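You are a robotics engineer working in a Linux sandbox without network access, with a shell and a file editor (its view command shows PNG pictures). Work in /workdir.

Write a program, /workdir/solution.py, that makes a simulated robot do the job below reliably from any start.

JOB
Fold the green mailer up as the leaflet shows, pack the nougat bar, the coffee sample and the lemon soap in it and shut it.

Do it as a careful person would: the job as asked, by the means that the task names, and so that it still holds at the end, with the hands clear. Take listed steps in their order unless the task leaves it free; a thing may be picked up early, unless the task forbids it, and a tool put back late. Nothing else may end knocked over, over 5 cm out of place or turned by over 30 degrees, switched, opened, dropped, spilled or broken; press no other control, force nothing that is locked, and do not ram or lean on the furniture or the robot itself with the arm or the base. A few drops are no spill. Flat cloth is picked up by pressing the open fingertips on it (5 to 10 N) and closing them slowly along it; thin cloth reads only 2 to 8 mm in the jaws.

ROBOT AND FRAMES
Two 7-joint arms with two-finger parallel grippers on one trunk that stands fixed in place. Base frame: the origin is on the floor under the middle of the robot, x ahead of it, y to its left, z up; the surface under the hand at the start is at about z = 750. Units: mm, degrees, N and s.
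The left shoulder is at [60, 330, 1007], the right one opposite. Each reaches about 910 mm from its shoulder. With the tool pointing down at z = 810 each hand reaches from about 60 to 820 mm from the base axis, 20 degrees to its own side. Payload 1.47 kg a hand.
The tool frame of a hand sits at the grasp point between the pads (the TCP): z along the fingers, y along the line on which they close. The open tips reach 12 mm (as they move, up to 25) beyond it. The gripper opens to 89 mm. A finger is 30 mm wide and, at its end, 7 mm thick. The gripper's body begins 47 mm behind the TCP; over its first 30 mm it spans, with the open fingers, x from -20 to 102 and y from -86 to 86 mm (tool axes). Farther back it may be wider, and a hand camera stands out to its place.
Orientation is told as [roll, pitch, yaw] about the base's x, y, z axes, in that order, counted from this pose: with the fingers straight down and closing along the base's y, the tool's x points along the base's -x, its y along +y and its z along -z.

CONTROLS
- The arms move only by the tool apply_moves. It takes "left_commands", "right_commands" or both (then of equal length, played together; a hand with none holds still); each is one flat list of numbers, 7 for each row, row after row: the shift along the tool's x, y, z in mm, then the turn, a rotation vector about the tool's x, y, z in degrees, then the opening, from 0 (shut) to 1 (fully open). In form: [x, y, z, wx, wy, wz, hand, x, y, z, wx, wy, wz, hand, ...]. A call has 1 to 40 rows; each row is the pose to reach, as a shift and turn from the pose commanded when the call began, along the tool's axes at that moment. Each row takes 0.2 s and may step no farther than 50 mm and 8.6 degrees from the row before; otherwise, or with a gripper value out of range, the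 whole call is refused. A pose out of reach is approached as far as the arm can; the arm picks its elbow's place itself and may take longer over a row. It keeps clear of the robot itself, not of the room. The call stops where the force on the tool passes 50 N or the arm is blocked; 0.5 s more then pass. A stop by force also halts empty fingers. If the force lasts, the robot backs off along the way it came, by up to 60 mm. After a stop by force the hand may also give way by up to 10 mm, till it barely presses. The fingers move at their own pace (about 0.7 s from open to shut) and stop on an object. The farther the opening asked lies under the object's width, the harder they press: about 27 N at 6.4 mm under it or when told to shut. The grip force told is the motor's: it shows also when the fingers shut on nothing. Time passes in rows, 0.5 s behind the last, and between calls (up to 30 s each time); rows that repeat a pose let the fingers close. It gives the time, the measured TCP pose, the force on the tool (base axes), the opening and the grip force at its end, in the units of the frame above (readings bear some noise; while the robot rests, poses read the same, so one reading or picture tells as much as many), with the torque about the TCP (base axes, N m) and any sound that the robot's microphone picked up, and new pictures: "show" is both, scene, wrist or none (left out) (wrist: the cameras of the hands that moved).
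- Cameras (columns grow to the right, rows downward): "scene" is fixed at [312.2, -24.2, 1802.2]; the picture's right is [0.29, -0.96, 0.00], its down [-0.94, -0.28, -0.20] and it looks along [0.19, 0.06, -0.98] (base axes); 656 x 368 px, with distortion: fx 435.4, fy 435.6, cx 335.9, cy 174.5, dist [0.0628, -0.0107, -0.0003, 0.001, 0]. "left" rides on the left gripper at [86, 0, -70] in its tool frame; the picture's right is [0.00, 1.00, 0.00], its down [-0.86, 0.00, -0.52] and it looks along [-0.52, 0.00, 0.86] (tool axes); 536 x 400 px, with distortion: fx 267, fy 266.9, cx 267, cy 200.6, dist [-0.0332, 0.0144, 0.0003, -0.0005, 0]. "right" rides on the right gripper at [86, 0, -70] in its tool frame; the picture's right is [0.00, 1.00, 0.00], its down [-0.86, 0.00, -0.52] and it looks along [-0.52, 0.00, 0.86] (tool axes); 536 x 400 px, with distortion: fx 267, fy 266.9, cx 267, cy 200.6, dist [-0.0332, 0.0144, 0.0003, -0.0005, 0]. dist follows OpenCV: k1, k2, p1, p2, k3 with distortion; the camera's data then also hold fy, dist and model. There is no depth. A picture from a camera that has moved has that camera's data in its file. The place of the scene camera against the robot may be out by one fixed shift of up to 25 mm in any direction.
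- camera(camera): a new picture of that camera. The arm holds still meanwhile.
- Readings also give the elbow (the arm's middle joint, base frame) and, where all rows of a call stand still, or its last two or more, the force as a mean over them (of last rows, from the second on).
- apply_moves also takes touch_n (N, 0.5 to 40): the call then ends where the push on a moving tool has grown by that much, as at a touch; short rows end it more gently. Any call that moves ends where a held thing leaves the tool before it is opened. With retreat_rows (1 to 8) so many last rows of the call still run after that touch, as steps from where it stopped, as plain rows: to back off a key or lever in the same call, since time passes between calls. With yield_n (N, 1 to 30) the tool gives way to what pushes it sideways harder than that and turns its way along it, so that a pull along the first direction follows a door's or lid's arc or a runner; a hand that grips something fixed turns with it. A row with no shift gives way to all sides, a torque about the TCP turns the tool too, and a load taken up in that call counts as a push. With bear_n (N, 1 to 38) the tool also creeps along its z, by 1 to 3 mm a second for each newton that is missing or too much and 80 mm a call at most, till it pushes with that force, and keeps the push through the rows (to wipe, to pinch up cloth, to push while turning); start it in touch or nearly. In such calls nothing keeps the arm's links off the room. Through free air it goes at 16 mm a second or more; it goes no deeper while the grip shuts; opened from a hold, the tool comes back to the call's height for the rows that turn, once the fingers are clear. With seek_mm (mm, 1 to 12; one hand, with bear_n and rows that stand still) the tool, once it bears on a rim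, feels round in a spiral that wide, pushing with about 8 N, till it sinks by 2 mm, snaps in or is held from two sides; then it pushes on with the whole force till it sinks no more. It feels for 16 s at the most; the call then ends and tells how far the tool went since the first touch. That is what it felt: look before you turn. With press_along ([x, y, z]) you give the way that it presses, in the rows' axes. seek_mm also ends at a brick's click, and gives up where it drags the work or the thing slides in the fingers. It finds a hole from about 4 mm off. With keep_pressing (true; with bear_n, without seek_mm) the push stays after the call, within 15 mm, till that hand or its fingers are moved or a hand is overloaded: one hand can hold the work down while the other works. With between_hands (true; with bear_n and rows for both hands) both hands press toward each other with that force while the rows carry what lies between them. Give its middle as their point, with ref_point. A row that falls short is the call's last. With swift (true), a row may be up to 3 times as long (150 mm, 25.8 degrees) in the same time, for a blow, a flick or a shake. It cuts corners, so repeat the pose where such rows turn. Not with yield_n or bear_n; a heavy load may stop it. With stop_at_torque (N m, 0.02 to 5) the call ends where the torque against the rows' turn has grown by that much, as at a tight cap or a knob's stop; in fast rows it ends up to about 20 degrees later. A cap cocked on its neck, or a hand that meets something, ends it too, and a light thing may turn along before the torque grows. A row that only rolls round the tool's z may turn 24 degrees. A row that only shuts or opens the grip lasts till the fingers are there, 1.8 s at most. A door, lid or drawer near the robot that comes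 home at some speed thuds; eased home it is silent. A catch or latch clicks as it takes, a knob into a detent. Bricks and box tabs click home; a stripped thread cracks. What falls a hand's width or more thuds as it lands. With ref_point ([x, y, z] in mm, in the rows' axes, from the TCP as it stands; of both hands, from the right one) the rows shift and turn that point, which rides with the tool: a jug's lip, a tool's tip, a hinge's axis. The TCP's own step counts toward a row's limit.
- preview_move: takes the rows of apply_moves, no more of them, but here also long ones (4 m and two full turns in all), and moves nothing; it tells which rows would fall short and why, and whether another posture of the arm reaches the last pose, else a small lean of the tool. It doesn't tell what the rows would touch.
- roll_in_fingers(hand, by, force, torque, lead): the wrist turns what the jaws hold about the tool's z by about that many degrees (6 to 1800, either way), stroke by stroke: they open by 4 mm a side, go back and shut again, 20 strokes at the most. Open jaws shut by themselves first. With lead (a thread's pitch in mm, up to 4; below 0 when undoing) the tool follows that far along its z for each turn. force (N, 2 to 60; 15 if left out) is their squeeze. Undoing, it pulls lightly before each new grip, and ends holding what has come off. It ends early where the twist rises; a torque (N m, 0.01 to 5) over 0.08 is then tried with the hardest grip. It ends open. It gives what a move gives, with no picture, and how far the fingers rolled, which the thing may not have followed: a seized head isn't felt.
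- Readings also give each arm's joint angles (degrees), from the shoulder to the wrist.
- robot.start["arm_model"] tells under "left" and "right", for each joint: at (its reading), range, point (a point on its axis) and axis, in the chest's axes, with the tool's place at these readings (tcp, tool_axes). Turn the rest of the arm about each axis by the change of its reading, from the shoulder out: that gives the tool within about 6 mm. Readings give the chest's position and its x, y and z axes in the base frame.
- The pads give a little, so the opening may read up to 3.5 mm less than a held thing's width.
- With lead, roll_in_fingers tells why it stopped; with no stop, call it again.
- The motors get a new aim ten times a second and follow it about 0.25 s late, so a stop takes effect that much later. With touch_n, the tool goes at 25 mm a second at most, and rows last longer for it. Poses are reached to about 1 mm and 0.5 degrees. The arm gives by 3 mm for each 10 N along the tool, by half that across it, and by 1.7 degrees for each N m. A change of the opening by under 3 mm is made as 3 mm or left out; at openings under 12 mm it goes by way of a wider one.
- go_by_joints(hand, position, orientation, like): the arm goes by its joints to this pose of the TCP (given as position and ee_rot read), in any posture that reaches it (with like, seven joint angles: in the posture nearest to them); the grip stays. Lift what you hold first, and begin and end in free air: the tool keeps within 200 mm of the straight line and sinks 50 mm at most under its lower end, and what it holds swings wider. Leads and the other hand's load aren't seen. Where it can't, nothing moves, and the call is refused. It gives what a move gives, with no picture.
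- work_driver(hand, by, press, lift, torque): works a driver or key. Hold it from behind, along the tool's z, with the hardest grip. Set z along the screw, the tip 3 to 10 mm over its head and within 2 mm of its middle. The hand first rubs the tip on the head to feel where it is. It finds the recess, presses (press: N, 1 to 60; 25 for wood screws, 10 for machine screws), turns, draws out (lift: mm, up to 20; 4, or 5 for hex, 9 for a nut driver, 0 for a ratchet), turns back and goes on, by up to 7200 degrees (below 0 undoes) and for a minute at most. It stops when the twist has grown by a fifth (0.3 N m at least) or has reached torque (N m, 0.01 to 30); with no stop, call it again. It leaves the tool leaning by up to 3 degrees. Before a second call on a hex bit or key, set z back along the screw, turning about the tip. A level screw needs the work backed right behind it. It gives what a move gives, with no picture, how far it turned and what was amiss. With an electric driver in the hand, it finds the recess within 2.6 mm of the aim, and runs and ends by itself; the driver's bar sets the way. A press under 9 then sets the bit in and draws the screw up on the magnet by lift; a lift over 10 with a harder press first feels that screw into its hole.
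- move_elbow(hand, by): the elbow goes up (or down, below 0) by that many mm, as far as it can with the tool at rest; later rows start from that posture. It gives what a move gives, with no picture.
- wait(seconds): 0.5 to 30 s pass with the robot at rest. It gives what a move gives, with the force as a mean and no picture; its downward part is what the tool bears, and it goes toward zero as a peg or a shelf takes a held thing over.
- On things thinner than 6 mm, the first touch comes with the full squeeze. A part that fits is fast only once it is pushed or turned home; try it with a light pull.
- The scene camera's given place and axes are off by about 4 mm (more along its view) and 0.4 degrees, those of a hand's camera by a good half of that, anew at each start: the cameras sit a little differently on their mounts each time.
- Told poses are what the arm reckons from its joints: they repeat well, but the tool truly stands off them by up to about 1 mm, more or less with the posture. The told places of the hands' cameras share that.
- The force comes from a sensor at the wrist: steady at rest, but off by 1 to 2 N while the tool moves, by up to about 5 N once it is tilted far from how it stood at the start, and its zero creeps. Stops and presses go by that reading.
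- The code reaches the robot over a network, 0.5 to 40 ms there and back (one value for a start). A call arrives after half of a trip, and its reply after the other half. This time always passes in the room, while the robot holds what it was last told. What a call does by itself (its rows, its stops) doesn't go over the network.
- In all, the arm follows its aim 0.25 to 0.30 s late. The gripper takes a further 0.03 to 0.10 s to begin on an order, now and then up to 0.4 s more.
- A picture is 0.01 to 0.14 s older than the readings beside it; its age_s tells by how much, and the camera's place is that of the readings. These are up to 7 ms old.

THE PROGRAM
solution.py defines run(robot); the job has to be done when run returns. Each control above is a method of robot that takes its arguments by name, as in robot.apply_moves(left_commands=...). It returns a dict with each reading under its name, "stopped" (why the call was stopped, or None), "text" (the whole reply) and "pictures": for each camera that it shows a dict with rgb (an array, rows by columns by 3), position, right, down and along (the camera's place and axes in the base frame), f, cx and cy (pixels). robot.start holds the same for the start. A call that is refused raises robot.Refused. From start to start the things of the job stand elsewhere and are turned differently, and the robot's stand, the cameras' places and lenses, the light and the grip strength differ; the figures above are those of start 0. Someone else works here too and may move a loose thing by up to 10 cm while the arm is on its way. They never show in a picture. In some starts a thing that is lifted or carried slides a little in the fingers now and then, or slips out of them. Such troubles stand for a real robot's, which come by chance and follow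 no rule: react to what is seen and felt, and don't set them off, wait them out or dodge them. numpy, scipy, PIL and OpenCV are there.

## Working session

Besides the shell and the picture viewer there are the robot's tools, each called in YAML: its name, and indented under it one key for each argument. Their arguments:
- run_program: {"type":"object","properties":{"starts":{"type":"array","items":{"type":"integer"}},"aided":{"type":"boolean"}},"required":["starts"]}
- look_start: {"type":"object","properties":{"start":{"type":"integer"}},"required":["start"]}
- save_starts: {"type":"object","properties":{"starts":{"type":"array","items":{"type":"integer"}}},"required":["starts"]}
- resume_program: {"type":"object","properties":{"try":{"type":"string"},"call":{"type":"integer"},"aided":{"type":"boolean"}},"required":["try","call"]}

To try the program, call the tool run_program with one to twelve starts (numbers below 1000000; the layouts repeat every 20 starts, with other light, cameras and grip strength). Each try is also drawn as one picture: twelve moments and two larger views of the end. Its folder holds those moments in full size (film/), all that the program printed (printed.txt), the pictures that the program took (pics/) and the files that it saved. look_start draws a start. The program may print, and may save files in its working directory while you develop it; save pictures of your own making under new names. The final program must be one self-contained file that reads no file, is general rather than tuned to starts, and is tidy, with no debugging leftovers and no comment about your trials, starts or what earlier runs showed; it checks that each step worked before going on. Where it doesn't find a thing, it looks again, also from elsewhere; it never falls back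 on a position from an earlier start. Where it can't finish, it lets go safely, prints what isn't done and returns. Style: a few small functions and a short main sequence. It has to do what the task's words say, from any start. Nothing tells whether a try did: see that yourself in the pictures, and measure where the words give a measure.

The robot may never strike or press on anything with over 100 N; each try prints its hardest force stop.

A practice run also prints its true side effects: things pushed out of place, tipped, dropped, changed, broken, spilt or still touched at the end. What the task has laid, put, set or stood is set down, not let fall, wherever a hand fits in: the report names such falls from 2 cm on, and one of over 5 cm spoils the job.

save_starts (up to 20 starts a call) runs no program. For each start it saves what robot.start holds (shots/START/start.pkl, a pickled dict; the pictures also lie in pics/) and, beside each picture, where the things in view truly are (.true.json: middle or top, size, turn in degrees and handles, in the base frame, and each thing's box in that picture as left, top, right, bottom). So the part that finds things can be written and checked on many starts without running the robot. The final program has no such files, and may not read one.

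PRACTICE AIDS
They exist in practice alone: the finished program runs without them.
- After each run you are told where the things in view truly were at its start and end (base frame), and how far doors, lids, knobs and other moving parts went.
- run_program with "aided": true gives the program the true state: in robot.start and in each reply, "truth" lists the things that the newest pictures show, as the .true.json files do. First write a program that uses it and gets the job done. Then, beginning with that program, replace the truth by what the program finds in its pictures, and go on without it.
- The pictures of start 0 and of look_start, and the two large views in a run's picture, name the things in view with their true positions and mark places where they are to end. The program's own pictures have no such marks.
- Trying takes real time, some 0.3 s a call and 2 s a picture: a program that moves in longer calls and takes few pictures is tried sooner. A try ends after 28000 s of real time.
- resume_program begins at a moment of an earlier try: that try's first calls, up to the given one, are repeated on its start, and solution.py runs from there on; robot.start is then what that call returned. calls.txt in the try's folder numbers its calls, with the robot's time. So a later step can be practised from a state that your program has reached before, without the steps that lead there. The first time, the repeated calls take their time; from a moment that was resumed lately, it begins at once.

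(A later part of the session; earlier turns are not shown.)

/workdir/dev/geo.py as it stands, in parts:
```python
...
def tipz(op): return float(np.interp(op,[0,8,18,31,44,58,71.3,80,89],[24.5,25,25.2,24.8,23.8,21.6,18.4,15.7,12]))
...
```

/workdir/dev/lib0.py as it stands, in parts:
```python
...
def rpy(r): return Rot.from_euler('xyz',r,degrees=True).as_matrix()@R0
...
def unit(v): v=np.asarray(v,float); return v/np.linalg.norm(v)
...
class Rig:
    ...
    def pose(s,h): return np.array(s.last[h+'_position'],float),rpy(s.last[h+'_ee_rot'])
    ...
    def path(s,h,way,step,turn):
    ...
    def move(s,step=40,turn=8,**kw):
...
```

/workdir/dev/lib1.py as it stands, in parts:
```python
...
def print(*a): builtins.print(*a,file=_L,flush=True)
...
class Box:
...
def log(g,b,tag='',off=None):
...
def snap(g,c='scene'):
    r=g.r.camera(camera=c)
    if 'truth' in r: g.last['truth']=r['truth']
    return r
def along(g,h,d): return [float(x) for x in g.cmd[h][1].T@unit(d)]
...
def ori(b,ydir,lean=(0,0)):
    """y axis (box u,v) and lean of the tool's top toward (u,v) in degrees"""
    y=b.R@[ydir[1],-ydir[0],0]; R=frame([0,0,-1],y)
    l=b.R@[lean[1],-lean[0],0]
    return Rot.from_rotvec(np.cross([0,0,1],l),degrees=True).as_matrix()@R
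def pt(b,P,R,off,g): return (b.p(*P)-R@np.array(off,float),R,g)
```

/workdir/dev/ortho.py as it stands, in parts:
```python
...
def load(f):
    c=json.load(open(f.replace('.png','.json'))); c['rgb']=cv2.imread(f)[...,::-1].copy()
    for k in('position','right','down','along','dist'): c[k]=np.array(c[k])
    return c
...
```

```bash
cd /workdir; cat >> dev/lib1.py <<'E'
def rot(ax,d): return Rot.from_rotvec(unit(ax)*d,degrees=True).as_matrix()
def canon(g,b):
    y=b.yaw+90
    g.move(left=[([420,250,1050],rpy([0,0,a])) for a in(0,90,180,270+y)],right=[([420,-250,1050],rpy([0,0,-a])) for a in(0,90,180,270-y)])
E
cat > dev/e2.py <<'E'
def run(robot):
    g=Rig(robot); b=Box(robot.start['truth'])
    V=b.R@[1,0,0]; U=b.R@[0,-1,0]; Z=np.array([0,0,1.])
    canon(g,b); print(g.last['text'])
    RL=ori(b,(0,1)); R1=ori(b,(0,-1)); print(R1[:,0]@U,RL[:,0]@U)
    op=.5; h=op*88.8/2+3.2; t=tipz(op*88.8)
    A=np.array([-15,h,t]); B=np.array([-15,-h,t])   # A is the finger at smaller v
    RA=rot(Z,-6)@R1
    g.move(right=[pt(b,(218,-10,80),RA,A,op),pt(b,(218,-10,6),RA,A,op)],left=[pt(b,(-40,0,100),RL,[0,0,18],.8),pt(b,(-40,0,10),RL,[0,0,18],.8)]); log(g,b,'',A); log(g,b,'',B)
    g.move(right=[pt(b,(218,-10,-5),RA,A,op)],touch_n=2,step=2)
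    g.move(left=[pt(b,(-40,0,-5),RL,[0,0,18],.8)],touch_n=2,step=2)
    g.move(left=[(None,None)]*8,bear_n=20,keep_pressing=True); log(g,b,'',A)
    g.move(right=[(g.cmd['right'][0]-U*12,None)],step=1,touch_n=2); log(g,b,'touch',A)
    def turn(pivot,Q,shift=(0,0,0),n=4,d=-U,**k):
        p,R,_=g.cmd['right']; c=p+R@pivot
        g.move(right=[(c+shift-Q@R@pivot,Q@R)],step=2,turn=2,bear_n=n,press_along=along(g,'right',d))
    g.move(right=[(None,None)]*3,bear_n=4,press_along=along(g,'right',-U)); log(g,b,'bear',A)
    for k in range(5): turn(A,np.eye(3),Z*6); log(g,b,'lift',A)
    turn(A,rot(U,-14)); log(g,b,'roll',A); log(g,b,'    ',B)
    turn(A,rot(V,25)); log(g,b,'lean',A); log(g,b,'    ',B)
    turn(A,rot(Z,10),n=3); log(g,b,'yaw',A); log(g,b,'    ',B)
    turn(B,rot(Z,8),n=3); log(g,b,'yaw',B); snap(g,'left'); snap(g,'right')
    for k in range(4): turn(B,np.eye(3),Z*8,n=2); log(g,b,'lift',B)
    g.cmd['right'][0]=g.pose('right')[0]
    R2=rot(V,20)@R1; C=np.array([-15,0,t])
    for u,z in [(185,45),(165,40),(145,40),(130,40),(115,40),(105,40),(95,40),(85,40),(75,40)]:
        g.move(right=[pt(b,(u,0,z),R2,C,op)],step=3); log(g,b,'push',C)
        g.move(right=[pt(b,(190,0,10),R2,C,op)],step=8); log(g,b,'   off',C)
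    g.last=robot.wait(seconds=10); log(g,b,'wait')
    g.last=robot.wait(seconds=30); log(g,b,'wait'); snap(g,'right')
E
cat dev/lib0.py dev/geo.py dev/lib1.py dev/e2.py > solution.py
```

```text
(no output)
```

run_program:
  starts: [19]
  aided: true

```text
start 19: the program ran to its end; ended at 157 s after 44 calls; force stops 0; side effects: sample box is still touched; picture: runs/014_start19/film.png
truly, at the start (base frame, mm): green mailer middle [435.0, 9.0, 751.0], turned -84.0 degrees; nougat bar middle [524.0, 352.0, 767.0], turned 99.0 degrees; green mailer inside top [439.0, 10.0, 753.0], turned -84.0 degrees; coffee sample middle [514.0, -423.0, 767.0], turned 5.0 degrees; lemon soap middle [499.0, -332.0, 767.0], turned 14.0 degrees; green mailer left outer wall middle [421.0, 131.0, 751.0], turned to -0.0 degrees (shut 90.0, open 0.0); green mailer left back ear middle [508.0, 134.0, 751.0], turned to 0.0 degrees (shut 90.0, open 0.0); green mailer left wall top middle [418.0, 163.0, 751.0], turned to 0.0 degrees (shut 90.0, open 0.0); green mailer left inner wall middle [414.0, 195.0, 751.0], turned to 0.0 degrees (shut 90.0, open 0.0); green mailer back wall middle [522.0, 19.0, 751.0], turned to -0.0 degrees (shut 90.0, open 0.0); green mailer left front ear middle [336.0, 115.0, 751.0], turned to -0.0 degrees (shut 90.0, open 0.0); green mailer front wall middle [348.0, 0.0, 751.0], turned to 0.0 degrees (shut 90.0, open 0.0); green mailer left lid wing middle [598.0, 131.0, 751.0], turned to 0.0 degrees (shut 90.0, open 0.0); green mailer lid middle [608.0, 28.0, 751.0], turned to -0.0 degrees (shut 90.0, open 0.0); green mailer right inner wall middle [455.0, -176.0, 751.0], turned to 0.0 degrees (shut 90.0, open 0.0); green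 mailer right outer wall middle [448.0, -112.0, 751.0], turned to -0.0 degrees (shut 90.0, open 0.0)
truly, at the end (base frame, mm): green mailer middle [437.0, 9.0, 751.0], turned -84.0 degrees; nougat bar middle [524.0, 352.0, 767.0], turned 99.0 degrees; green mailer inside top [441.0, 10.0, 753.0], turned -84.0 degrees; green mailer right inner wall middle [454.0, -139.0, 821.0], turned to -30.5 degrees (shut 90.0, open 0.0); green mailer left outer wall middle [423.0, 131.0, 752.0], turned to 0.0 degrees (shut 90.0, open 0.0); green mailer right wall top middle [451.0, -112.0, 806.0], turned to -7.8 degrees (shut 90.0, open 0.0); green mailer front wall middle [350.0, -1.0, 752.0], turned to 0.5 degrees (shut 90.0, open 0.0); green mailer back wall middle [525.0, 19.0, 751.0], turned to 0.0 degrees (shut 90.0, open 0.0); green mailer right outer wall middle [449.0, -97.0, 778.0], turned to 63.1 degrees (shut 90.0, open 0.0); green mailer left front ear middle [338.0, 115.0, 752.0], turned to 0.0 degrees (shut 90.0, open 0.0); green mailer left back ear middle [510.0, 134.0, 752.0], turned to 0.1 degrees (shut 90.0, open 0.0); green mailer right front ear middle [364.0, -116.0, 752.0], turned to -0.0 degrees (shut 90.0, open 0.0); green mailer right back ear middle [536.0, -96.0, 752.0], turned to 0.0 degrees (shut 90.0, open 0.0); green mailer lid middle [610.0, 29.0, 752.0], turned to -0.0 degrees (shut 90.0, open 0.0); right sample board middle [507.0, -379.0, 754.0], turned 9.0 degrees; green mailer left lid wing middle [600.0, 132.0, 752.0], turned to 0.0 degrees (shut 90.0, open 0.0)
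truly, parts that move: green mailer left outer wall turns from 90 (shut) to 0 (open) degrees: -0 at the start, -0 to -0 on the way, 0 at the end; green mailer left back ear turns from 90 (shut) to 0 (open) degrees: 0 at the start, 0 to 0.1 on the way, 0.1 at the end; green mailer left wall top turns from 90 (shut) to 0 (open) degrees: 0 at the start, 0 to 0 on the way, -0 at the end; green mailer left inner wall turns from 90 (shut) to 0 (open) degrees: 0 at the start, 0 to 0 on the way, -0 at the end; green mailer back wall turns from 90 (shut) to 0 (open) degrees: -0 at the start, -0 to -0 on the way, 0 at the end; green mailer left front ear turns from 90 (shut) to 0 (open) degrees: -0 at the start, -0 to 0.1 on the way, 0 at the end; green mailer front wall turns from 90 (shut) to 0 (open) degrees: 0 at the start, 0 to 0.5 on the way, 0.5 at the end; green mailer left lid wing turns from 90 (shut) to 0 (open) degrees: 0 at the start, 0 to 0 on the way, 0 at the end
```

```bash
cd /workdir; dev/L
```

```text
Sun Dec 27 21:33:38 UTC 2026
/workdir/runs/014_start19
clock: 9.3
left joints allow a turn about the tool's z of: [290.0, -140.0]
right joints allow a turn about the tool's z of: [80.0, -340.0]
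0.9999999999999999 -0.9999999999999999
 t=11.9 |l [-39.9  -0.6   9.9] F[0.2 0.1 0.3] |r [218.5  -9.9   6. ] F[ 0.   0.1 -0.1] gap 99  (array([-0.,  0.,  1.]), 0, 0) 
 t=11.9 |l [-39.9  -0.6   9.9] F[0.2 0.1 0.3] |r [223.9  40.6   6. ] F[ 0.   0.1 -0.1] gap 99  (array([-0.,  0.,  1.]), 0, 0) 
STOP stopped in row 6 (right hand): the force on the tool changed by as much as was a
STOP stopped in row 6 (left hand): the force on the tool changed by as much as was as
 t=17.3 |l [-39.9   0.9   2.1] F[-6.4 -3.2 21.1] |r [218.6 -10.4  -0.2] F[ 0.   0.3 -0.1] gap 99  (array([-0.,  0.,  1.]), 0, 0) 
STOP stopped in row 7 (right hand): the force on the tool changed by as much as was a
touch t=19.3 |l [-39.8   0.9   2.1] F[-6.4 -3.3 21.4] |r [214.  -10.6   0.4] F[1.  0.4 0.2] gap 99  (array([-0.,  0.,  1.]), 0, 0) 
bear t=20.5 |l [-39.8   0.9   2.1] F[-6.2 -3.3 21.4] |r [214.  -10.5   0.2] F[ 2.9 -0.   1.6] gap 99  (array([-0.,  0.,  1.]), 0, 0) 
lift t=21.6 |l [-39.8   0.9   2.3] F[-6.  -3.1 19.8] |r [213.7 -10.5   5.5] F[4.2 0.8 0.1] gap 99 riw=1 row=2 rwt=1 (array([-0.,  0.,  1.]), 0, 0) 
lift t=22.8 |l [-39.8   0.9   2.2] F[-5.9 -3.  19.8] |r [213.2 -10.5  11.6] F[ 2.8  0.3 -0.1] gap 99 riw=2 row=3 rwt=2 (array([-0.,  0.,  1.]), 0, 0) 
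lift t=23.9 |l [-39.8   1.    2.2] F[-5.8 -2.9 19.8] |r [212.5 -10.4  17.4] F[ 2.6  0.1 -0.1] gap 99 riw=3 row=5 rwt=3 (array([-0.,  0.,  1.]), 0, 0) 
lift t=25.1 |l [-39.8   1.    2.2] F[-5.8 -2.9 19.8] |r [211.4 -10.3  23.5] F[ 3.2  0.4 -0.1] gap 99 riw=4 row=7 rwt=5 (array([-0.,  0.,  1.]), 0, 0) 
lift t=26.3 |l [-39.7   1.    2.2] F[-5.8 -3.  19.8] |r [209.9 -10.4  29.7] F[ 2.5  0.1 -0.4] gap 99 riw=5 row=8 rwt=6 (array([-0.,  0.,  1.]), 0, 0) 
roll t=28.4 |l [-39.7   1.    2.2] F[-5.7 -2.9 19.9] |r [209.2 -10.4  29.9] F[4.6 0.  0.5] gap 99 riw=7 row=7 rwt=7 (array([-0.,  0.,  1.]), 0, 0) 
     t=28.4 |l [-39.7   1.    2.2] F[-5.7 -2.9 19.9] |r [214.5  38.6  17.7] F[4.6 0.  0.5] gap 99 riw=7 row=7 rwt=7 (array([-0.,  0.,  1.]), 0, 0) 
lean t=31.6 |l [-39.7   1.    2.3] F[-5.9 -2.9 19.9] |r [207.5 -10.1  31.5] F[ 5.2 -1.   1.1] gap 99 riw=11 row=4 rwt=11 (array([-0.,  0.,  1.]), 0, 0) 
     t=31.6 |l [-39.7   1.    2.3] F[-5.9 -2.9 19.9] |r [207.   38.9  18.2] F[ 5.2 -1.   1.1] gap 99 riw=11 row=4 rwt=11 (array([-0.,  0.,  1.]), 0, 0) 
yaw t=33.1 |l [-39.7   1.    2.3] F[-5.7 -3.  19.9] |r [211.9  -8.8  31.7] F[5.6 0.1 0.9] gap 99 riw=11 row=6 rwt=11 (array([-0.,  0.,  1.]), 0, 0) 
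     t=33.1 |l [-39.7   1.    2.3] F[-5.7 -3.  19.9] |r [203.2  39.5  18.4] F[5.6 0.1 0.9] gap 99 riw=11 row=6 rwt=11 (array([-0.,  0.,  1.]), 0, 0) 
yaw t=34.7 |l [-39.7   1.    2.2] F[-5.8 -2.9 20. ] |r [202.6  39.4  18. ] F[3.7 1.3 0.5] gap 99 riw=8 row=8 rwt=9 (array([-0.,  0.,  1.]), 0, 0) 
lift t=36.1 |l [-39.6   1.    2.2] F[-5.5 -2.9 19.8] |r [201.5  38.2  24.6] F[ 0.8  0.7 -1. ] gap 99 riw=8 row=12 rwt=8 (array([-0.,  0.,  1.]), 0, 0) 
lift t=37.4 |l [-39.6   1.    2.2] F[-5.6 -2.8 19.8] |r [199.6  38.3  33.2] F[ 1.9  0.7 -0.6] gap 99 riw=8 row=15 rwt=9 (array([-0.,  0.,  1.]), 0, 0) 
lift t=38.8 |l [-39.5   1.    2.2] F[-5.2 -2.7 19.6] |r [197.8  38.3  40.7] F[ 0.2  1.3 -0.9] gap 99 riw=8 row=18 rwt=9 (array([-0.,  0.,  1.]), 0, 0) 
lift t=40.1 |l [-39.5   1.    2.2] F[-5.4 -2.8 19.8] |r [196.2  38.2  49.3] F[ 0.8  0.5 -1.1] gap 99 riw=8 row=22 rwt=8 (array([-0.,  0.,  1.]), 0, 0) 
push t=42.9 |l [-39.4   1.    2.2] F[-5.2 -2.9 19.5] |r [186.2   0.4  45.4] F[2.2 1.1 0.5] gap 99 riw=10 row=23 rwt=11 (array([-0.,  0.,  1.]), 0, 0) 
   off t=44.4 |l [-39.4   1.2   2.4] F[-5.  -2.7 19.5] |r [193.4   0.5  10.7] F[ 6.6 -0.7  2.5] gap 99 riw=13 row=9 rwt=13 (array([-0.,  0.,  1.]), 0, 0) 
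push t=47.8 |l [-39.4   1.2   2.4] F[-5.  -2.8 19.4] |r [164.9  -0.3  39.6] F[ 0.9  0.9 -0.8] gap 99 riw=10 row=31 rwt=15 (array([-0.,  0.,  1.]), 0, 0) 
   off t=49.4 |l [-39.3   1.2   2.4] F[-4.9 -2.8 19.5] |r [190.4   0.4  10. ] F[-0.   0.5  0.6] gap 99 riw=4 row=18 rwt=9 (array([-0.,  0.,  1.]), 0, 0) 
push t=53.7 |l [-39.1   1.2   2.4] F[-4.6 -2.8 19. ] |r [144.8   0.1  40.1] F[1.6 0.2 0.1] gap 99 riw=9 row=41 rwt=15 (array([-0.,  0.,  1.]), 0, 0) 
   off t=55.7 |l [-39.1   1.2   2.4] F[-4.5 -2.7 19.3] |r [189.8   0.1   9.6] F[-0.4 -0.3  0.5] gap 99 riw=3 row=20 rwt=7 (array([-0.,  0.,  1.]), 0, 0) 
push t=60.8 |l [-39.    1.2   2.3] F[-4.5 -2.6 18.7] |r [130.9  -0.   40.9] F[ 4.  -2.   2.8] gap 99 riw=5 row=52 rwt=12 (array([-1.,  1.,  1.]), 0, 0) 
   off t=63.2 |l [-38.8   1.3   2.3] F[-4.  -2.7 18.9] |r [190.2  -0.4  10.1] F[-0.3  0.1 -0.1] gap 99 riw=2 row=22 rwt=7 (array([-1.,  1.,  1.]), 0, 0) 
push t=69.1 |l [-38.9   1.4   2.2] F[-4.6 -2.8 20.3] |r [119.    1.4  48. ] F[10.7 -6.8 17.5] gap 99 riw=-2 row=64 rwt=7 (array([-1.,  1.,  1.]), 0, 0) 
   off t=71.9 |l [-38.9   1.6   2.1] F[-4.4 -3.  20.5] |r [190.   -0.1   9.9] F[-0.1  0.4 -0.3] gap 99 riw=3 row=28 rwt=8 (array([-1.,  1.,  1.]), 0, 0) 
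push t=78.7 |l [-39.3   1.7   2.1] F[-4.9 -2.4 19.7] |r [107.2   1.8  52.1] F[ 8.5 -8.7 23.7] gap 99 riw=-8 row=75 (array([-1.,  1.,  1.]), 1, 0) 
   off t=81.6 |l [-39.1   1.9   1.9] F[-5.  -2.5 20. ] |r [189.9  -0.2   9.8] F[-0.2  0.3  0.5] gap 99 riw=-6 row=39 rwt=-4 (array([-1.,  1.,  1.]), 0, 0) 
push t=89.0 |l [-39.    1.9   2. ] F[-4.6 -2.6 19.9] |r [95.   0.2 41.2] F[ 1.5 -1.2  2.9] gap 99 riw=-51 row=111 rwt=-20 (array([-1.,  1.,  1.]), 0, 0) 
   off t=92.1 |l [-39.    1.9   1.9] F[-4.9 -2.5 20.2] |r [190.    0.6   9.9] F[-0.3  0.2  0. ] gap 99 riw=-24 row=54 rwt=-7 (array([-1.,  1.,  1.]), 0, 0) 
push t=100.1 |l [-38.9   1.9   2. ] F[-4.5 -2.4 19.9] |r [84.4  0.1 41.1] F[ 1.1 -0.9  2.9] gap 70 riw=-57 row=119 rwt=-18 (array([-1.,  2.,  1.]), 0, 0) 
   off t=103.4 |l [-38.8   1.9   1.9] F[-4.4 -2.3 19.9] |r [190.4  -0.2  10. ] F[-0.3  0.2 -0.1] gap 99 riw=-30 row=60 rwt=-7 (array([-1.,  2.,  1.]), 0, 0) 
push t=112.0 |l [-38.7   2.    2. ] F[-3.9 -2.  19.4] |r [75.4 -0.1 40.4] F[ 0.8 -1.4  2.8] gap 61 riw=-50 row=118 rwt=-14 (array([-1.,  2.,  1.]), 0, 0) 
   off t=115.5 |l [-38.6   2.    1.9] F[-4.  -2.1 19.5] |r [189.7   0.2  10.3] F[-0.1  0.4 -0.1] gap 99 riw=-31 row=63 rwt=-8 (array([-1.,  2.,  1.]), 0, 0) 
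wait t=126.0 |l [-38.5   1.9   2. ] F[-3.8 -1.8 19.3] |r [203.8   0.1   4.9] F[-0.6  0.3 -0.2] gap 99 riw=-31 row=63 rwt=-8 (array([-1.,  2.,  1.]), 0, 0) 
wait t=156.6 |l [-38.   2.   2.] F[-3.  -1.7 18.9] |r [203.8   0.1   4.9] F[-0.6  0.4 -0.4] gap 99 riw=-30 row=63 rwt=-8 (array([0., 2., 1.]), 0, 0) 
```

```bash
cd /workdir
cat > dev/ik.py <<'E'
import pickle,numpy as np
from scipy.spatial.transform import Rotation as Rot
from scipy.optimize import least_squares
AM=pickle.load(open('/workdir/shots/0/start.pkl','rb'))['arm_model']
def rodr(a,t):
    K=np.array([[0,-a[2],a[1]],[a[2],0,-a[0]],[-a[1],a[0],0]]); return np.eye(3)+np.sin(t)*K+(1-np.cos(t))*K@K
def fk(h,q):
    m=AM[h]; R=np.eye(3); t=np.zeros(3); pts=[]; ax=[]
    for a,p,q0,qi in zip(m['axis'],m['point'],m['at'],q):
        a=np.array(a)/np.linalg.norm(a); p=np.array(p); pts.append(R@p+t); ax.append(R@a)
        Q=rodr(a,np.radians(qi-q0)); t=t+R@(p-Q@p); R=R@Q
    z=np.array([0,0,1007.])
    return R@m['tcp']+t+z,R@np.array(m['tool_axes']).T,np.array(pts)+z,np.array(ax)
def ik(h,p,R,q0,pref=None,n=60):
    q=np.array(q0,float); lo,hi=np.array(AM[h]['range']).T
    for i in range(n):
        P,Q,pts,ax=fk(h,q)
        e=np.r_[(p-P)/300,Rot.from_matrix(R@Q.T).as_rotvec()]
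        if np.linalg.norm(e)<1e-4: break
        J=np.vstack([np.cross(ax,P-pts).T/300,ax.T]); w=np.ones(7)
        for _ in range(3):
            Jw=J*w; d=w*(Jw.T@np.linalg.solve(Jw@Jw.T+1e-4*np.eye(6),e*min(1,.3/np.linalg.norm(e))))
            bad=((q+np.degrees(d)<lo)|(q+np.degrees(d)>hi))&(w>0)
            if not bad.any(): break
            w[bad]=0
        q=np.clip(q+np.degrees(d),lo,hi)
    return q,np.linalg.norm(e)*300,pts
def follow(h,p,R,q):
    P,Q,_,_=fk(h,q); rv=Rot.from_matrix(R@Q.T).as_rotvec(); n=int(max(np.linalg.norm(p-P)/40,np.linalg.norm(rv)/.15))+1
    for k in range(1,n+1): q,e,pts=ik(h,P+(p-P)*k/n,Rot.from_rotvec(rv*k/n).as_matrix()@Q,q)
    return q,e,pts
E
python3 - <<'E'
import sys; sys.path.insert(0,'/workdir/dev')
from ik import *; from lib0 import *
np.set_printoptions(suppress=True,precision=0,linewidth=200)
def rot(ax,d): return Rot.from_rotvec(unit(ax)*d,degrees=True).as_matrix()
def test(h,yaw,tip,lean):
    q=np.array(AM[h]['at']); s=1 if h=='left' else -1
    for y in np.linspace(0,yaw,5): q,e,_=follow(h,np.array([420,250*s,1000.]),rpy([0,0,y]),q)
    R=rpy([0,0,yaw]); q,e,_=follow(h,np.array(tip)+[0,0,30.],R,q)
    l=np.array([*lean,0.]); R=Rot.from_rotvec(np.cross([0,0,1],l),degrees=True).as_matrix()@R
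    q,e,pts=follow(h,np.array(tip)-R[:,2]*24,R,q); print(h,yaw,tip,lean,q,round(e,1),'elbow',pts[3],'wrist',pts[4])
for x in(260,300,400):
  for lean in[(0,0),(-30,0),(-45,0),(-45,-20)]:
    test('right',0,[x,0,780],lean)
for x in(600,680,760):
  for lean in[(0,0),(25,0),(45,0)]:
    test('right',-180,[x,0,780],lean)
for lean in[(0,0),(0,-30),(0,-60),(0,30)]:
    test('right',-270,[420,-200,780],lean)
E
```

```text
right 0 [260, 0, 780] (0, 0) [ 106.    2.  -47.  146.    3.   32. -124.] 0.0 elbow [  84. -273. 1298.] wrist [ 218.  -63. 1051.]
right 0 [260, 0, 780] (-30, 0) [110.   0. -40. 151. -61.  32. -57.] 0.0 elbow [  78. -279. 1300.] wrist [ 161.  -63. 1035.]
right 0 [260, 0, 780] (-45, 0) [115.   6. -35. 151. -73.  43. -36.] 0.0 elbow [  57. -251. 1294.] wrist [ 112.  -44. 1015.]
right 0 [260, 0, 780] (-45, -20) [ 102.   -1.  -28.  160. -111.   39.   -2.] 0.0 elbow [  75. -284. 1301.] wrist [ 127.  -96. 1008.]
right 0 [300, 0, 780] (0, 0) [ 107.    9.  -52.  141.   12.   34. -135.] 0.0 elbow [  78. -246. 1292.] wrist [ 246.  -54. 1051.]
right 0 [300, 0, 780] (-30, 0) [129.   6. -66. 150. -58.  25. -64.] 0.0 elbow [  65. -260. 1296.] wrist [ 194.  -68. 1031.]
right 0 [300, 0, 780] (-45, 0) [137.  15. -66. 149. -73.  31. -40.] 0.0 elbow [  23. -231. 1285.] wrist [ 150.  -49. 1013.]
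right 0 [300, 0, 780] (-45, -20) [ 120.    3.  -54.  157. -120.   34.    0.] 0.0 elbow [  75. -270. 1298.] wrist [ 166.  -93. 1009.]
right 0 [400, 0, 780] (0, 0) [  97.   26.  -54.  126.   32.   43. -158.] 0.0 elbow [  83. -170. 1257.] wrist [ 329.  -28. 1051.]
right 0 [400, 0, 780] (-30, 0) [ 125.   34.  -67.  144.   25.    8. -138.] 0.0 elbow [  -6. -154. 1238.] wrist [216. -51. 986.]
right 0 [400, 0, 780] (-45, 0) [ 134.   49.  -65.  148.   30.   -2. -128.] 0.0 elbow [ -70. -126. 1181.] wrist [175. -60. 938.]
right 0 [400, 0, 780] (-45, -20) [  85.   29.  -22.  156.   33.  -45. -143.] 0.0 elbow [  94. -149. 1241.] wrist [ 176. -119.  901.]
right -180 [600, 0, 780] (0, 0) [ 44.  43. -16.  84.  14.  55.  24.] 0.0 elbow [ 241. -177. 1187.] wrist [ 530.  -31. 1051.]
right -180 [600, 0, 780] (25, 0) [ 25.  74.   5.  26.   7. 101.  28.] 11.9 elbow [ 326. -199. 1036.] wrist [ 640.  -43. 1054.]
right -180 [600, 0, 780] (45, 0) [ 18.  77.  24.  26.  -1. 109.  32.] 74.9 elbow [ 336. -219. 1024.] wrist [ 659.  -81. 1026.]
right -180 [680, 0, 780] (0, 0) [ 36.  61. -17.  52.  16.  69.  22.] 0.0 elbow [ 296. -177. 1105.] wrist [ 610.  -28. 1051.]
right -180 [680, 0, 780] (25, 0) [25. 65.  2. 27.  4. 98. 26.] 122.5 elbow [ 321. -207. 1081.] wrist [ 633.  -60. 1146.]
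right -180 [680, 0, 780] (45, 0) [  8.  76.  42.  25. -16. 105.  32.] 151.6 elbow [ 346. -256. 1040.] wrist [ 683. -162. 1071.]
right -180 [760, 0, 780] (0, 0) [  41.   90. -104.   30.  102.   92.   12.] 42.7 elbow [ 315. -177. 1019.] wrist [ 634.  -32. 1043.]
right -180 [760, 0, 780] (25, 0) [  26.  100. -164.   30.  174.  117.   23.] 123.4 elbow [ 334. -215. 1007.] wrist [ 660.  -90. 1047.]
right -180 [760, 0, 780] (45, 0) [  24.  100. -156.   30.  175.  127.   25.] 189.8 elbow [ 339. -227. 1003.] wrist [ 672. -120. 1036.]
right -270 [420, -200, 780] (0, 0) [ 29.   1.  -9. 147.   0.  32. 110.] 0.0 elbow [ 114. -309. 1299.] wrist [ 348. -226. 1051.]
right -270 [420, -200, 780] (0, -30) [ 22.   3. -15. 148.  53.  39.  51.] 0.0 elbow [ 125. -319. 1297.] wrist [ 361. -294. 1038.]
right -270 [420, -200, 780] (0, -60) [  8.  20. -21. 140.  72.  72.  21.] 0.0 elbow [ 207. -327. 1266.] wrist [ 393. -399.  977.]
right -270 [420, -200, 780] (0, 30) [ 38.  13.  -4. 131. -29.  57. 144.] 0.0 elbow [ 156. -260. 1280.] wrist [ 376. -118. 1045.]
```

```bash
cd /workdir && ls && ls dev runs && cat dev/lib0.py dev/geo.py dev/lib1.py dev/e2.py
```

```text
dev
pics
runs
shots
solution.py
start0
v
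dev:
L
e1.py
e2.py
e3.py
geo.py
ik.py
lib0.py
lib1.py
ortho.py

runs:
002_start17
003_start1
004_start1
005_start1
006_start4
007_start19
008_start19
009_start19
010_start19
011_start19
012_start19
013_start19
014_start19
import numpy as np, cv2
from scipy.spatial.transform import Rotation as Rot, Slerp
R0=np.diag([-1.,1.,-1.])
def rpy(r): return Rot.from_euler('xyz',r,degrees=True).as_matrix()@R0
def torpy(R): return Rot.from_matrix(R@R0).as_euler('xyz',degrees=True)
def unit(v): v=np.asarray(v,float); return v/np.linalg.norm(v)
def frame(z,y):
    z=unit(z); y=np.asarray(y,float); y=unit(y-z*(y@z)); return np.c_[np.cross(y,z),y,z]
class Rig:
    def __init__(s,robot):
        s.r=robot; s.last=robot.start; s.cmd={}
        for h in('left','right'):
            s.cmd[h]=[*s.pose(h),min(1,s.last[h+'_opening']/88.8)]
    def pose(s,h): return np.array(s.last[h+'_position'],float),rpy(s.last[h+'_ee_rot'])
    def force(s,h): return np.array(s.last[h+'_ft_force'])
    def path(s,h,way,step,turn):
        p,R,g=s.cmd[h]; out=[]
        for w in way:
            p1=p if w[0] is None else np.asarray(w[0],float); R1=R if w[1] is None else w[1]; g1=g if len(w)<3 or w[2] is None else w[2]
            rv=Rot.from_matrix(R.T@R1).as_rotvec()
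            n=int(max(1,np.ceil(np.linalg.norm(p1-p)/step),np.ceil(np.degrees(np.linalg.norm(rv))/turn)))
            out+=[(p+(p1-p)*k/n,R@Rot.from_rotvec(rv*k/n).as_matrix(),g1) for k in range(1,n+1)]
            p,R,g=p1,R1,g1
        return out
    def move(s,step=40,turn=8,**kw):
        P={h:s.path(h,kw.pop(h),step,turn) for h in('left','right') if h in kw}
        n=max(map(len,P.values()))
        for h in P: P[h]+=[P[h][-1]]*(n-len(P[h]))
        for i in range(0,n,40):
            a={}
            for h in P:
                p0,Ra,_=s.cmd[h]
                a[h+'_commands']=[float(x) for p,R,g in P[h][i:i+40] for x in(*(Ra.T@(p-p0)),*Rot.from_matrix(Ra.T@R).as_rotvec(degrees=True),g)]
            s.last=s.r.apply_moves(**a,**kw)
            for h in P: s.cmd[h]=list(P[h][i:i+40][-1])
            if s.last['stopped']:
                print('STOP',s.last['stopped'][:80])
                for h in P: s.cmd[h][:2]=s.pose(h)
                break
        return s.last
def look_pose(eye,at,right):
    al=unit(np.array(at,float)-eye); r=np.array(right,float); r=unit(r-al*(r@al)); d=np.cross(al,r)
    C=np.c_[[0,1,0],[-.857,0,-.516],[-.516,0,.857]]
    R=np.c_[r,d,al]@C.T; R=Rot.from_matrix(R).as_matrix()
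    return np.array(eye)-R@[86,0,-70],R
from scipy.spatial import cKDTree
def tipz(op): return float(np.interp(op,[0,8,18,31,44,58,71.3,80,89],[24.5,25,25.2,24.8,23.8,21.6,18.4,15.7,12]))
def _box(x,y,z,s=7):
    g=[np.linspace(a,c,max(2,int(abs(c-a)/s)+1)) for a,c in(x,y,z)]
    G=np.stack(np.meshgrid(*g,indexing='ij'),-1); m=np.ones(G.shape[:3],bool); m[1:-1,1:-1,1:-1]=False
    return G[m]
_GC={}
def gripper_points(op):
    op=round(op/4)*4
    if op in _GC: return _GC[op]
    t=tipz(op); h=op/2; P=[]
    ey,ez=np.interp(op,[0,44,89],[52,72,86]),np.interp(op,[0,44,89],[-38,-50,-68])
    for s in(1,-1):
        P+=[_box((-15,15),(s*h,s*(h+6.5)),(t-12,t),4),_box((-15,15),(s*h,s*(h+12.5)),(t-38,t-12),5),_box((-15,15),(s*h,s*(h+16)),(t-52,t-38))]
        for k in np.linspace(0,1,8): P.append(np.array([[x,s*((h+16)*(1-k)+ey*k),(t-44)*(1-k)+ez*k] for x in(-7,7)]))
        for k in np.linspace(0,1,6): P.append(np.array([[x,s*(50*(1-k)+ey*k),-85*(1-k)+ez*k] for x in(-7,7)]))
    for z in np.arange(-44,-151,-9):
        k=(-z-44)/106; P.append(_box((-22-16*k,30+8*k),(-54+8*k*k,54-8*k*k),(z,z)) if z==-44 else _box((-22-16*k,30+8*k),(-54+8*k*k,54-8*k*k),(z,z-1),9))
    a=np.linspace(0,2*np.pi,28)
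    for z in np.arange(-150,-290,-12): r=39 if z>-190 else 48; P.append(np.c_[r*np.cos(a),r*np.sin(a),z+0*a])
    P+=[_box((72,108),(-16,16),(-100,-62)),_box((-55,-25),(-28,28),(-120,-84)),np.linspace([38,0,-122],[80,0,-92],8)]
    _GC[op]=np.vstack(P); return _GC[op]
def cloud(p,R,g): return p+gripper_points(g*88.8)@R.T
def gap(a,c):
    return cKDTree(cloud(*a)).query(cloud(*c),distance_upper_bound=80)[0].min()
import builtins
np.set_printoptions(suppress=True,linewidth=200)
_L=open('log.txt','w')
def print(*a): builtins.print(*a,file=_L,flush=True)
TIP=24.5
def angles(r):
    return {t['name'][13:]:t['now'] for t in r.get('truth',[]) if 'now' in t}
class Box:
    def __init__(s,truth):
        m=[t for t in truth if t['name']=='green mailer'][0]
        s.R=Rot.from_euler('z',m['yaw']+90,degrees=True).as_matrix(); s.c=np.array([*m['centre'][:2],750.]); s.yaw=m['yaw']
    def p(s,u,v,z): return s.c+s.R@[v,-u,z]
    def tip(s,u,v,z,r=(0,0,0),g=0):
        R=s.R@rpy(r); return (s.p(u,v,z)-R[:,2]*TIP,R,g)
    def loc(s,P):
        d=s.R.T@(P-s.c); return np.array([-d[1],d[0],d[2]])
def log(g,b,tag='',off=None):
    r=g.last; o=f'{tag} t={r["clock"]}'
    for h in('left','right'):
        p,R=g.pose(h); f=b.R.T@g.force(h); q=R@off if off is not None and h=='right' else R[:,2]*tipz(r[h+'_opening'])
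        o+=f' |{h[0]} {b.loc(p+q).round(1)} F{np.array([-f[1],f[0],f[2]]).round(1)}'
    o+=f' gap {min(99,gap(*[(*g.pose(h),r[h+"_opening"]/88.8) for h in("left","right")])):.0f}'
    m=[t for t in r.get('truth',[]) if t['name']=='green mailer']
    A=' '.join(''.join(w[0] for w in k.split())+f'={v:.0f}' for k,v in sorted(angles(r).items()) if abs(v)>0.9)
    print(o,A,(b.loc(np.array(m[0]['centre'])).round(),round(m[0]['yaw']-b.yaw),m[0]['tilt']) if m else '', ' '.join(l for l in r['text'].split('\n') if 'reach' in l or 'sound' in l or 'clear' in l).replace('array',''))
def snap(g,c='scene'):
    r=g.r.camera(camera=c)
    if 'truth' in r: g.last['truth']=r['truth']
    return r
def along(g,h,d): return [float(x) for x in g.cmd[h][1].T@unit(d)]
def reach(op): return 12+12.5*np.sqrt(max(0,1-(op/89.)**2))**0.8
def ori(b,ydir,lean=(0,0)):
    """y axis (box u,v) and lean of the tool's top toward (u,v) in degrees"""
    y=b.R@[ydir[1],-ydir[0],0]; R=frame([0,0,-1],y)
    l=b.R@[lean[1],-lean[0],0]
    return Rot.from_rotvec(np.cross([0,0,1],l),degrees=True).as_matrix()@R
def pt(b,P,R,off,g): return (b.p(*P)-R@np.array(off,float),R,g)
def rot(ax,d): return Rot.from_rotvec(unit(ax)*d,degrees=True).as_matrix()
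def canon(g,b):
    y=b.yaw+90
    g.move(left=[([420,250,1050],rpy([0,0,a])) for a in(0,90,180,270+y)],right=[([420,-250,1050],rpy([0,0,-a])) for a in(0,90,180,270-y)])
def run(robot):
    g=Rig(robot); b=Box(robot.start['truth'])
    V=b.R@[1,0,0]; U=b.R@[0,-1,0]; Z=np.array([0,0,1.])
    canon(g,b); print(g.last['text'])
    RL=ori(b,(0,1)); R1=ori(b,(0,-1)); print(R1[:,0]@U,RL[:,0]@U)
    op=.5; h=op*88.8/2+3.2; t=tipz(op*88.8)
    A=np.array([-15,h,t]); B=np.array([-15,-h,t])   # A is the finger at smaller v
    RA=rot(Z,-6)@R1
    g.move(right=[pt(b,(218,-10,80),RA,A,op),pt(b,(218,-10,6),RA,A,op)],left=[pt(b,(-40,0,100),RL,[0,0,18],.8),pt(b,(-40,0,10),RL,[0,0,18],.8)]); log(g,b,'',A); log(g,b,'',B)
    g.move(right=[pt(b,(218,-10,-5),RA,A,op)],touch_n=2,step=2)
    g.move(left=[pt(b,(-40,0,-5),RL,[0,0,18],.8)],touch_n=2,step=2)
    g.move(left=[(None,None)]*8,bear_n=20,keep_pressing=True); log(g,b,'',A)
    g.move(right=[(g.cmd['right'][0]-U*12,None)],step=1,touch_n=2); log(g,b,'touch',A)
    def turn(pivot,Q,shift=(0,0,0),n=4,d=-U,**k):
        p,R,_=g.cmd['right']; c=p+R@pivot
        g.move(right=[(c+shift-Q@R@pivot,Q@R)],step=2,turn=2,bear_n=n,press_along=along(g,'right',d))
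    g.move(right=[(None,None)]*3,bear_n=4,press_along=along(g,'right',-U)); log(g,b,'bear',A)
    for k in range(5): turn(A,np.eye(3),Z*6); log(g,b,'lift',A)
    turn(A,rot(U,-14)); log(g,b,'roll',A); log(g,b,'    ',B)
    turn(A,rot(V,25)); log(g,b,'lean',A); log(g,b,'    ',B)
    turn(A,rot(Z,10),n=3); log(g,b,'yaw',A); log(g,b,'    ',B)
    turn(B,rot(Z,8),n=3); log(g,b,'yaw',B); snap(g,'left'); snap(g,'right')
    for k in range(4): turn(B,np.eye(3),Z*8,n=2); log(g,b,'lift',B)
    g.cmd['right'][0]=g.pose('right')[0]
    R2=rot(V,20)@R1; C=np.array([-15,0,t])
    for u,z in [(185,45),(165,40),(145,40),(130,40),(115,40),(105,40),(95,40),(85,40),(75,40)]:
        g.move(right=[pt(b,(u,0,z),R2,C,op)],step=3); log(g,b,'push',C)
        g.move(right=[pt(b,(190,0,10),R2,C,op)],step=8); log(g,b,'   off',C)
    g.last=robot.wait(seconds=10); log(g,b,'wait')
    g.last=robot.wait(seconds=30); log(g,b,'wait'); snap(g,'right')
```

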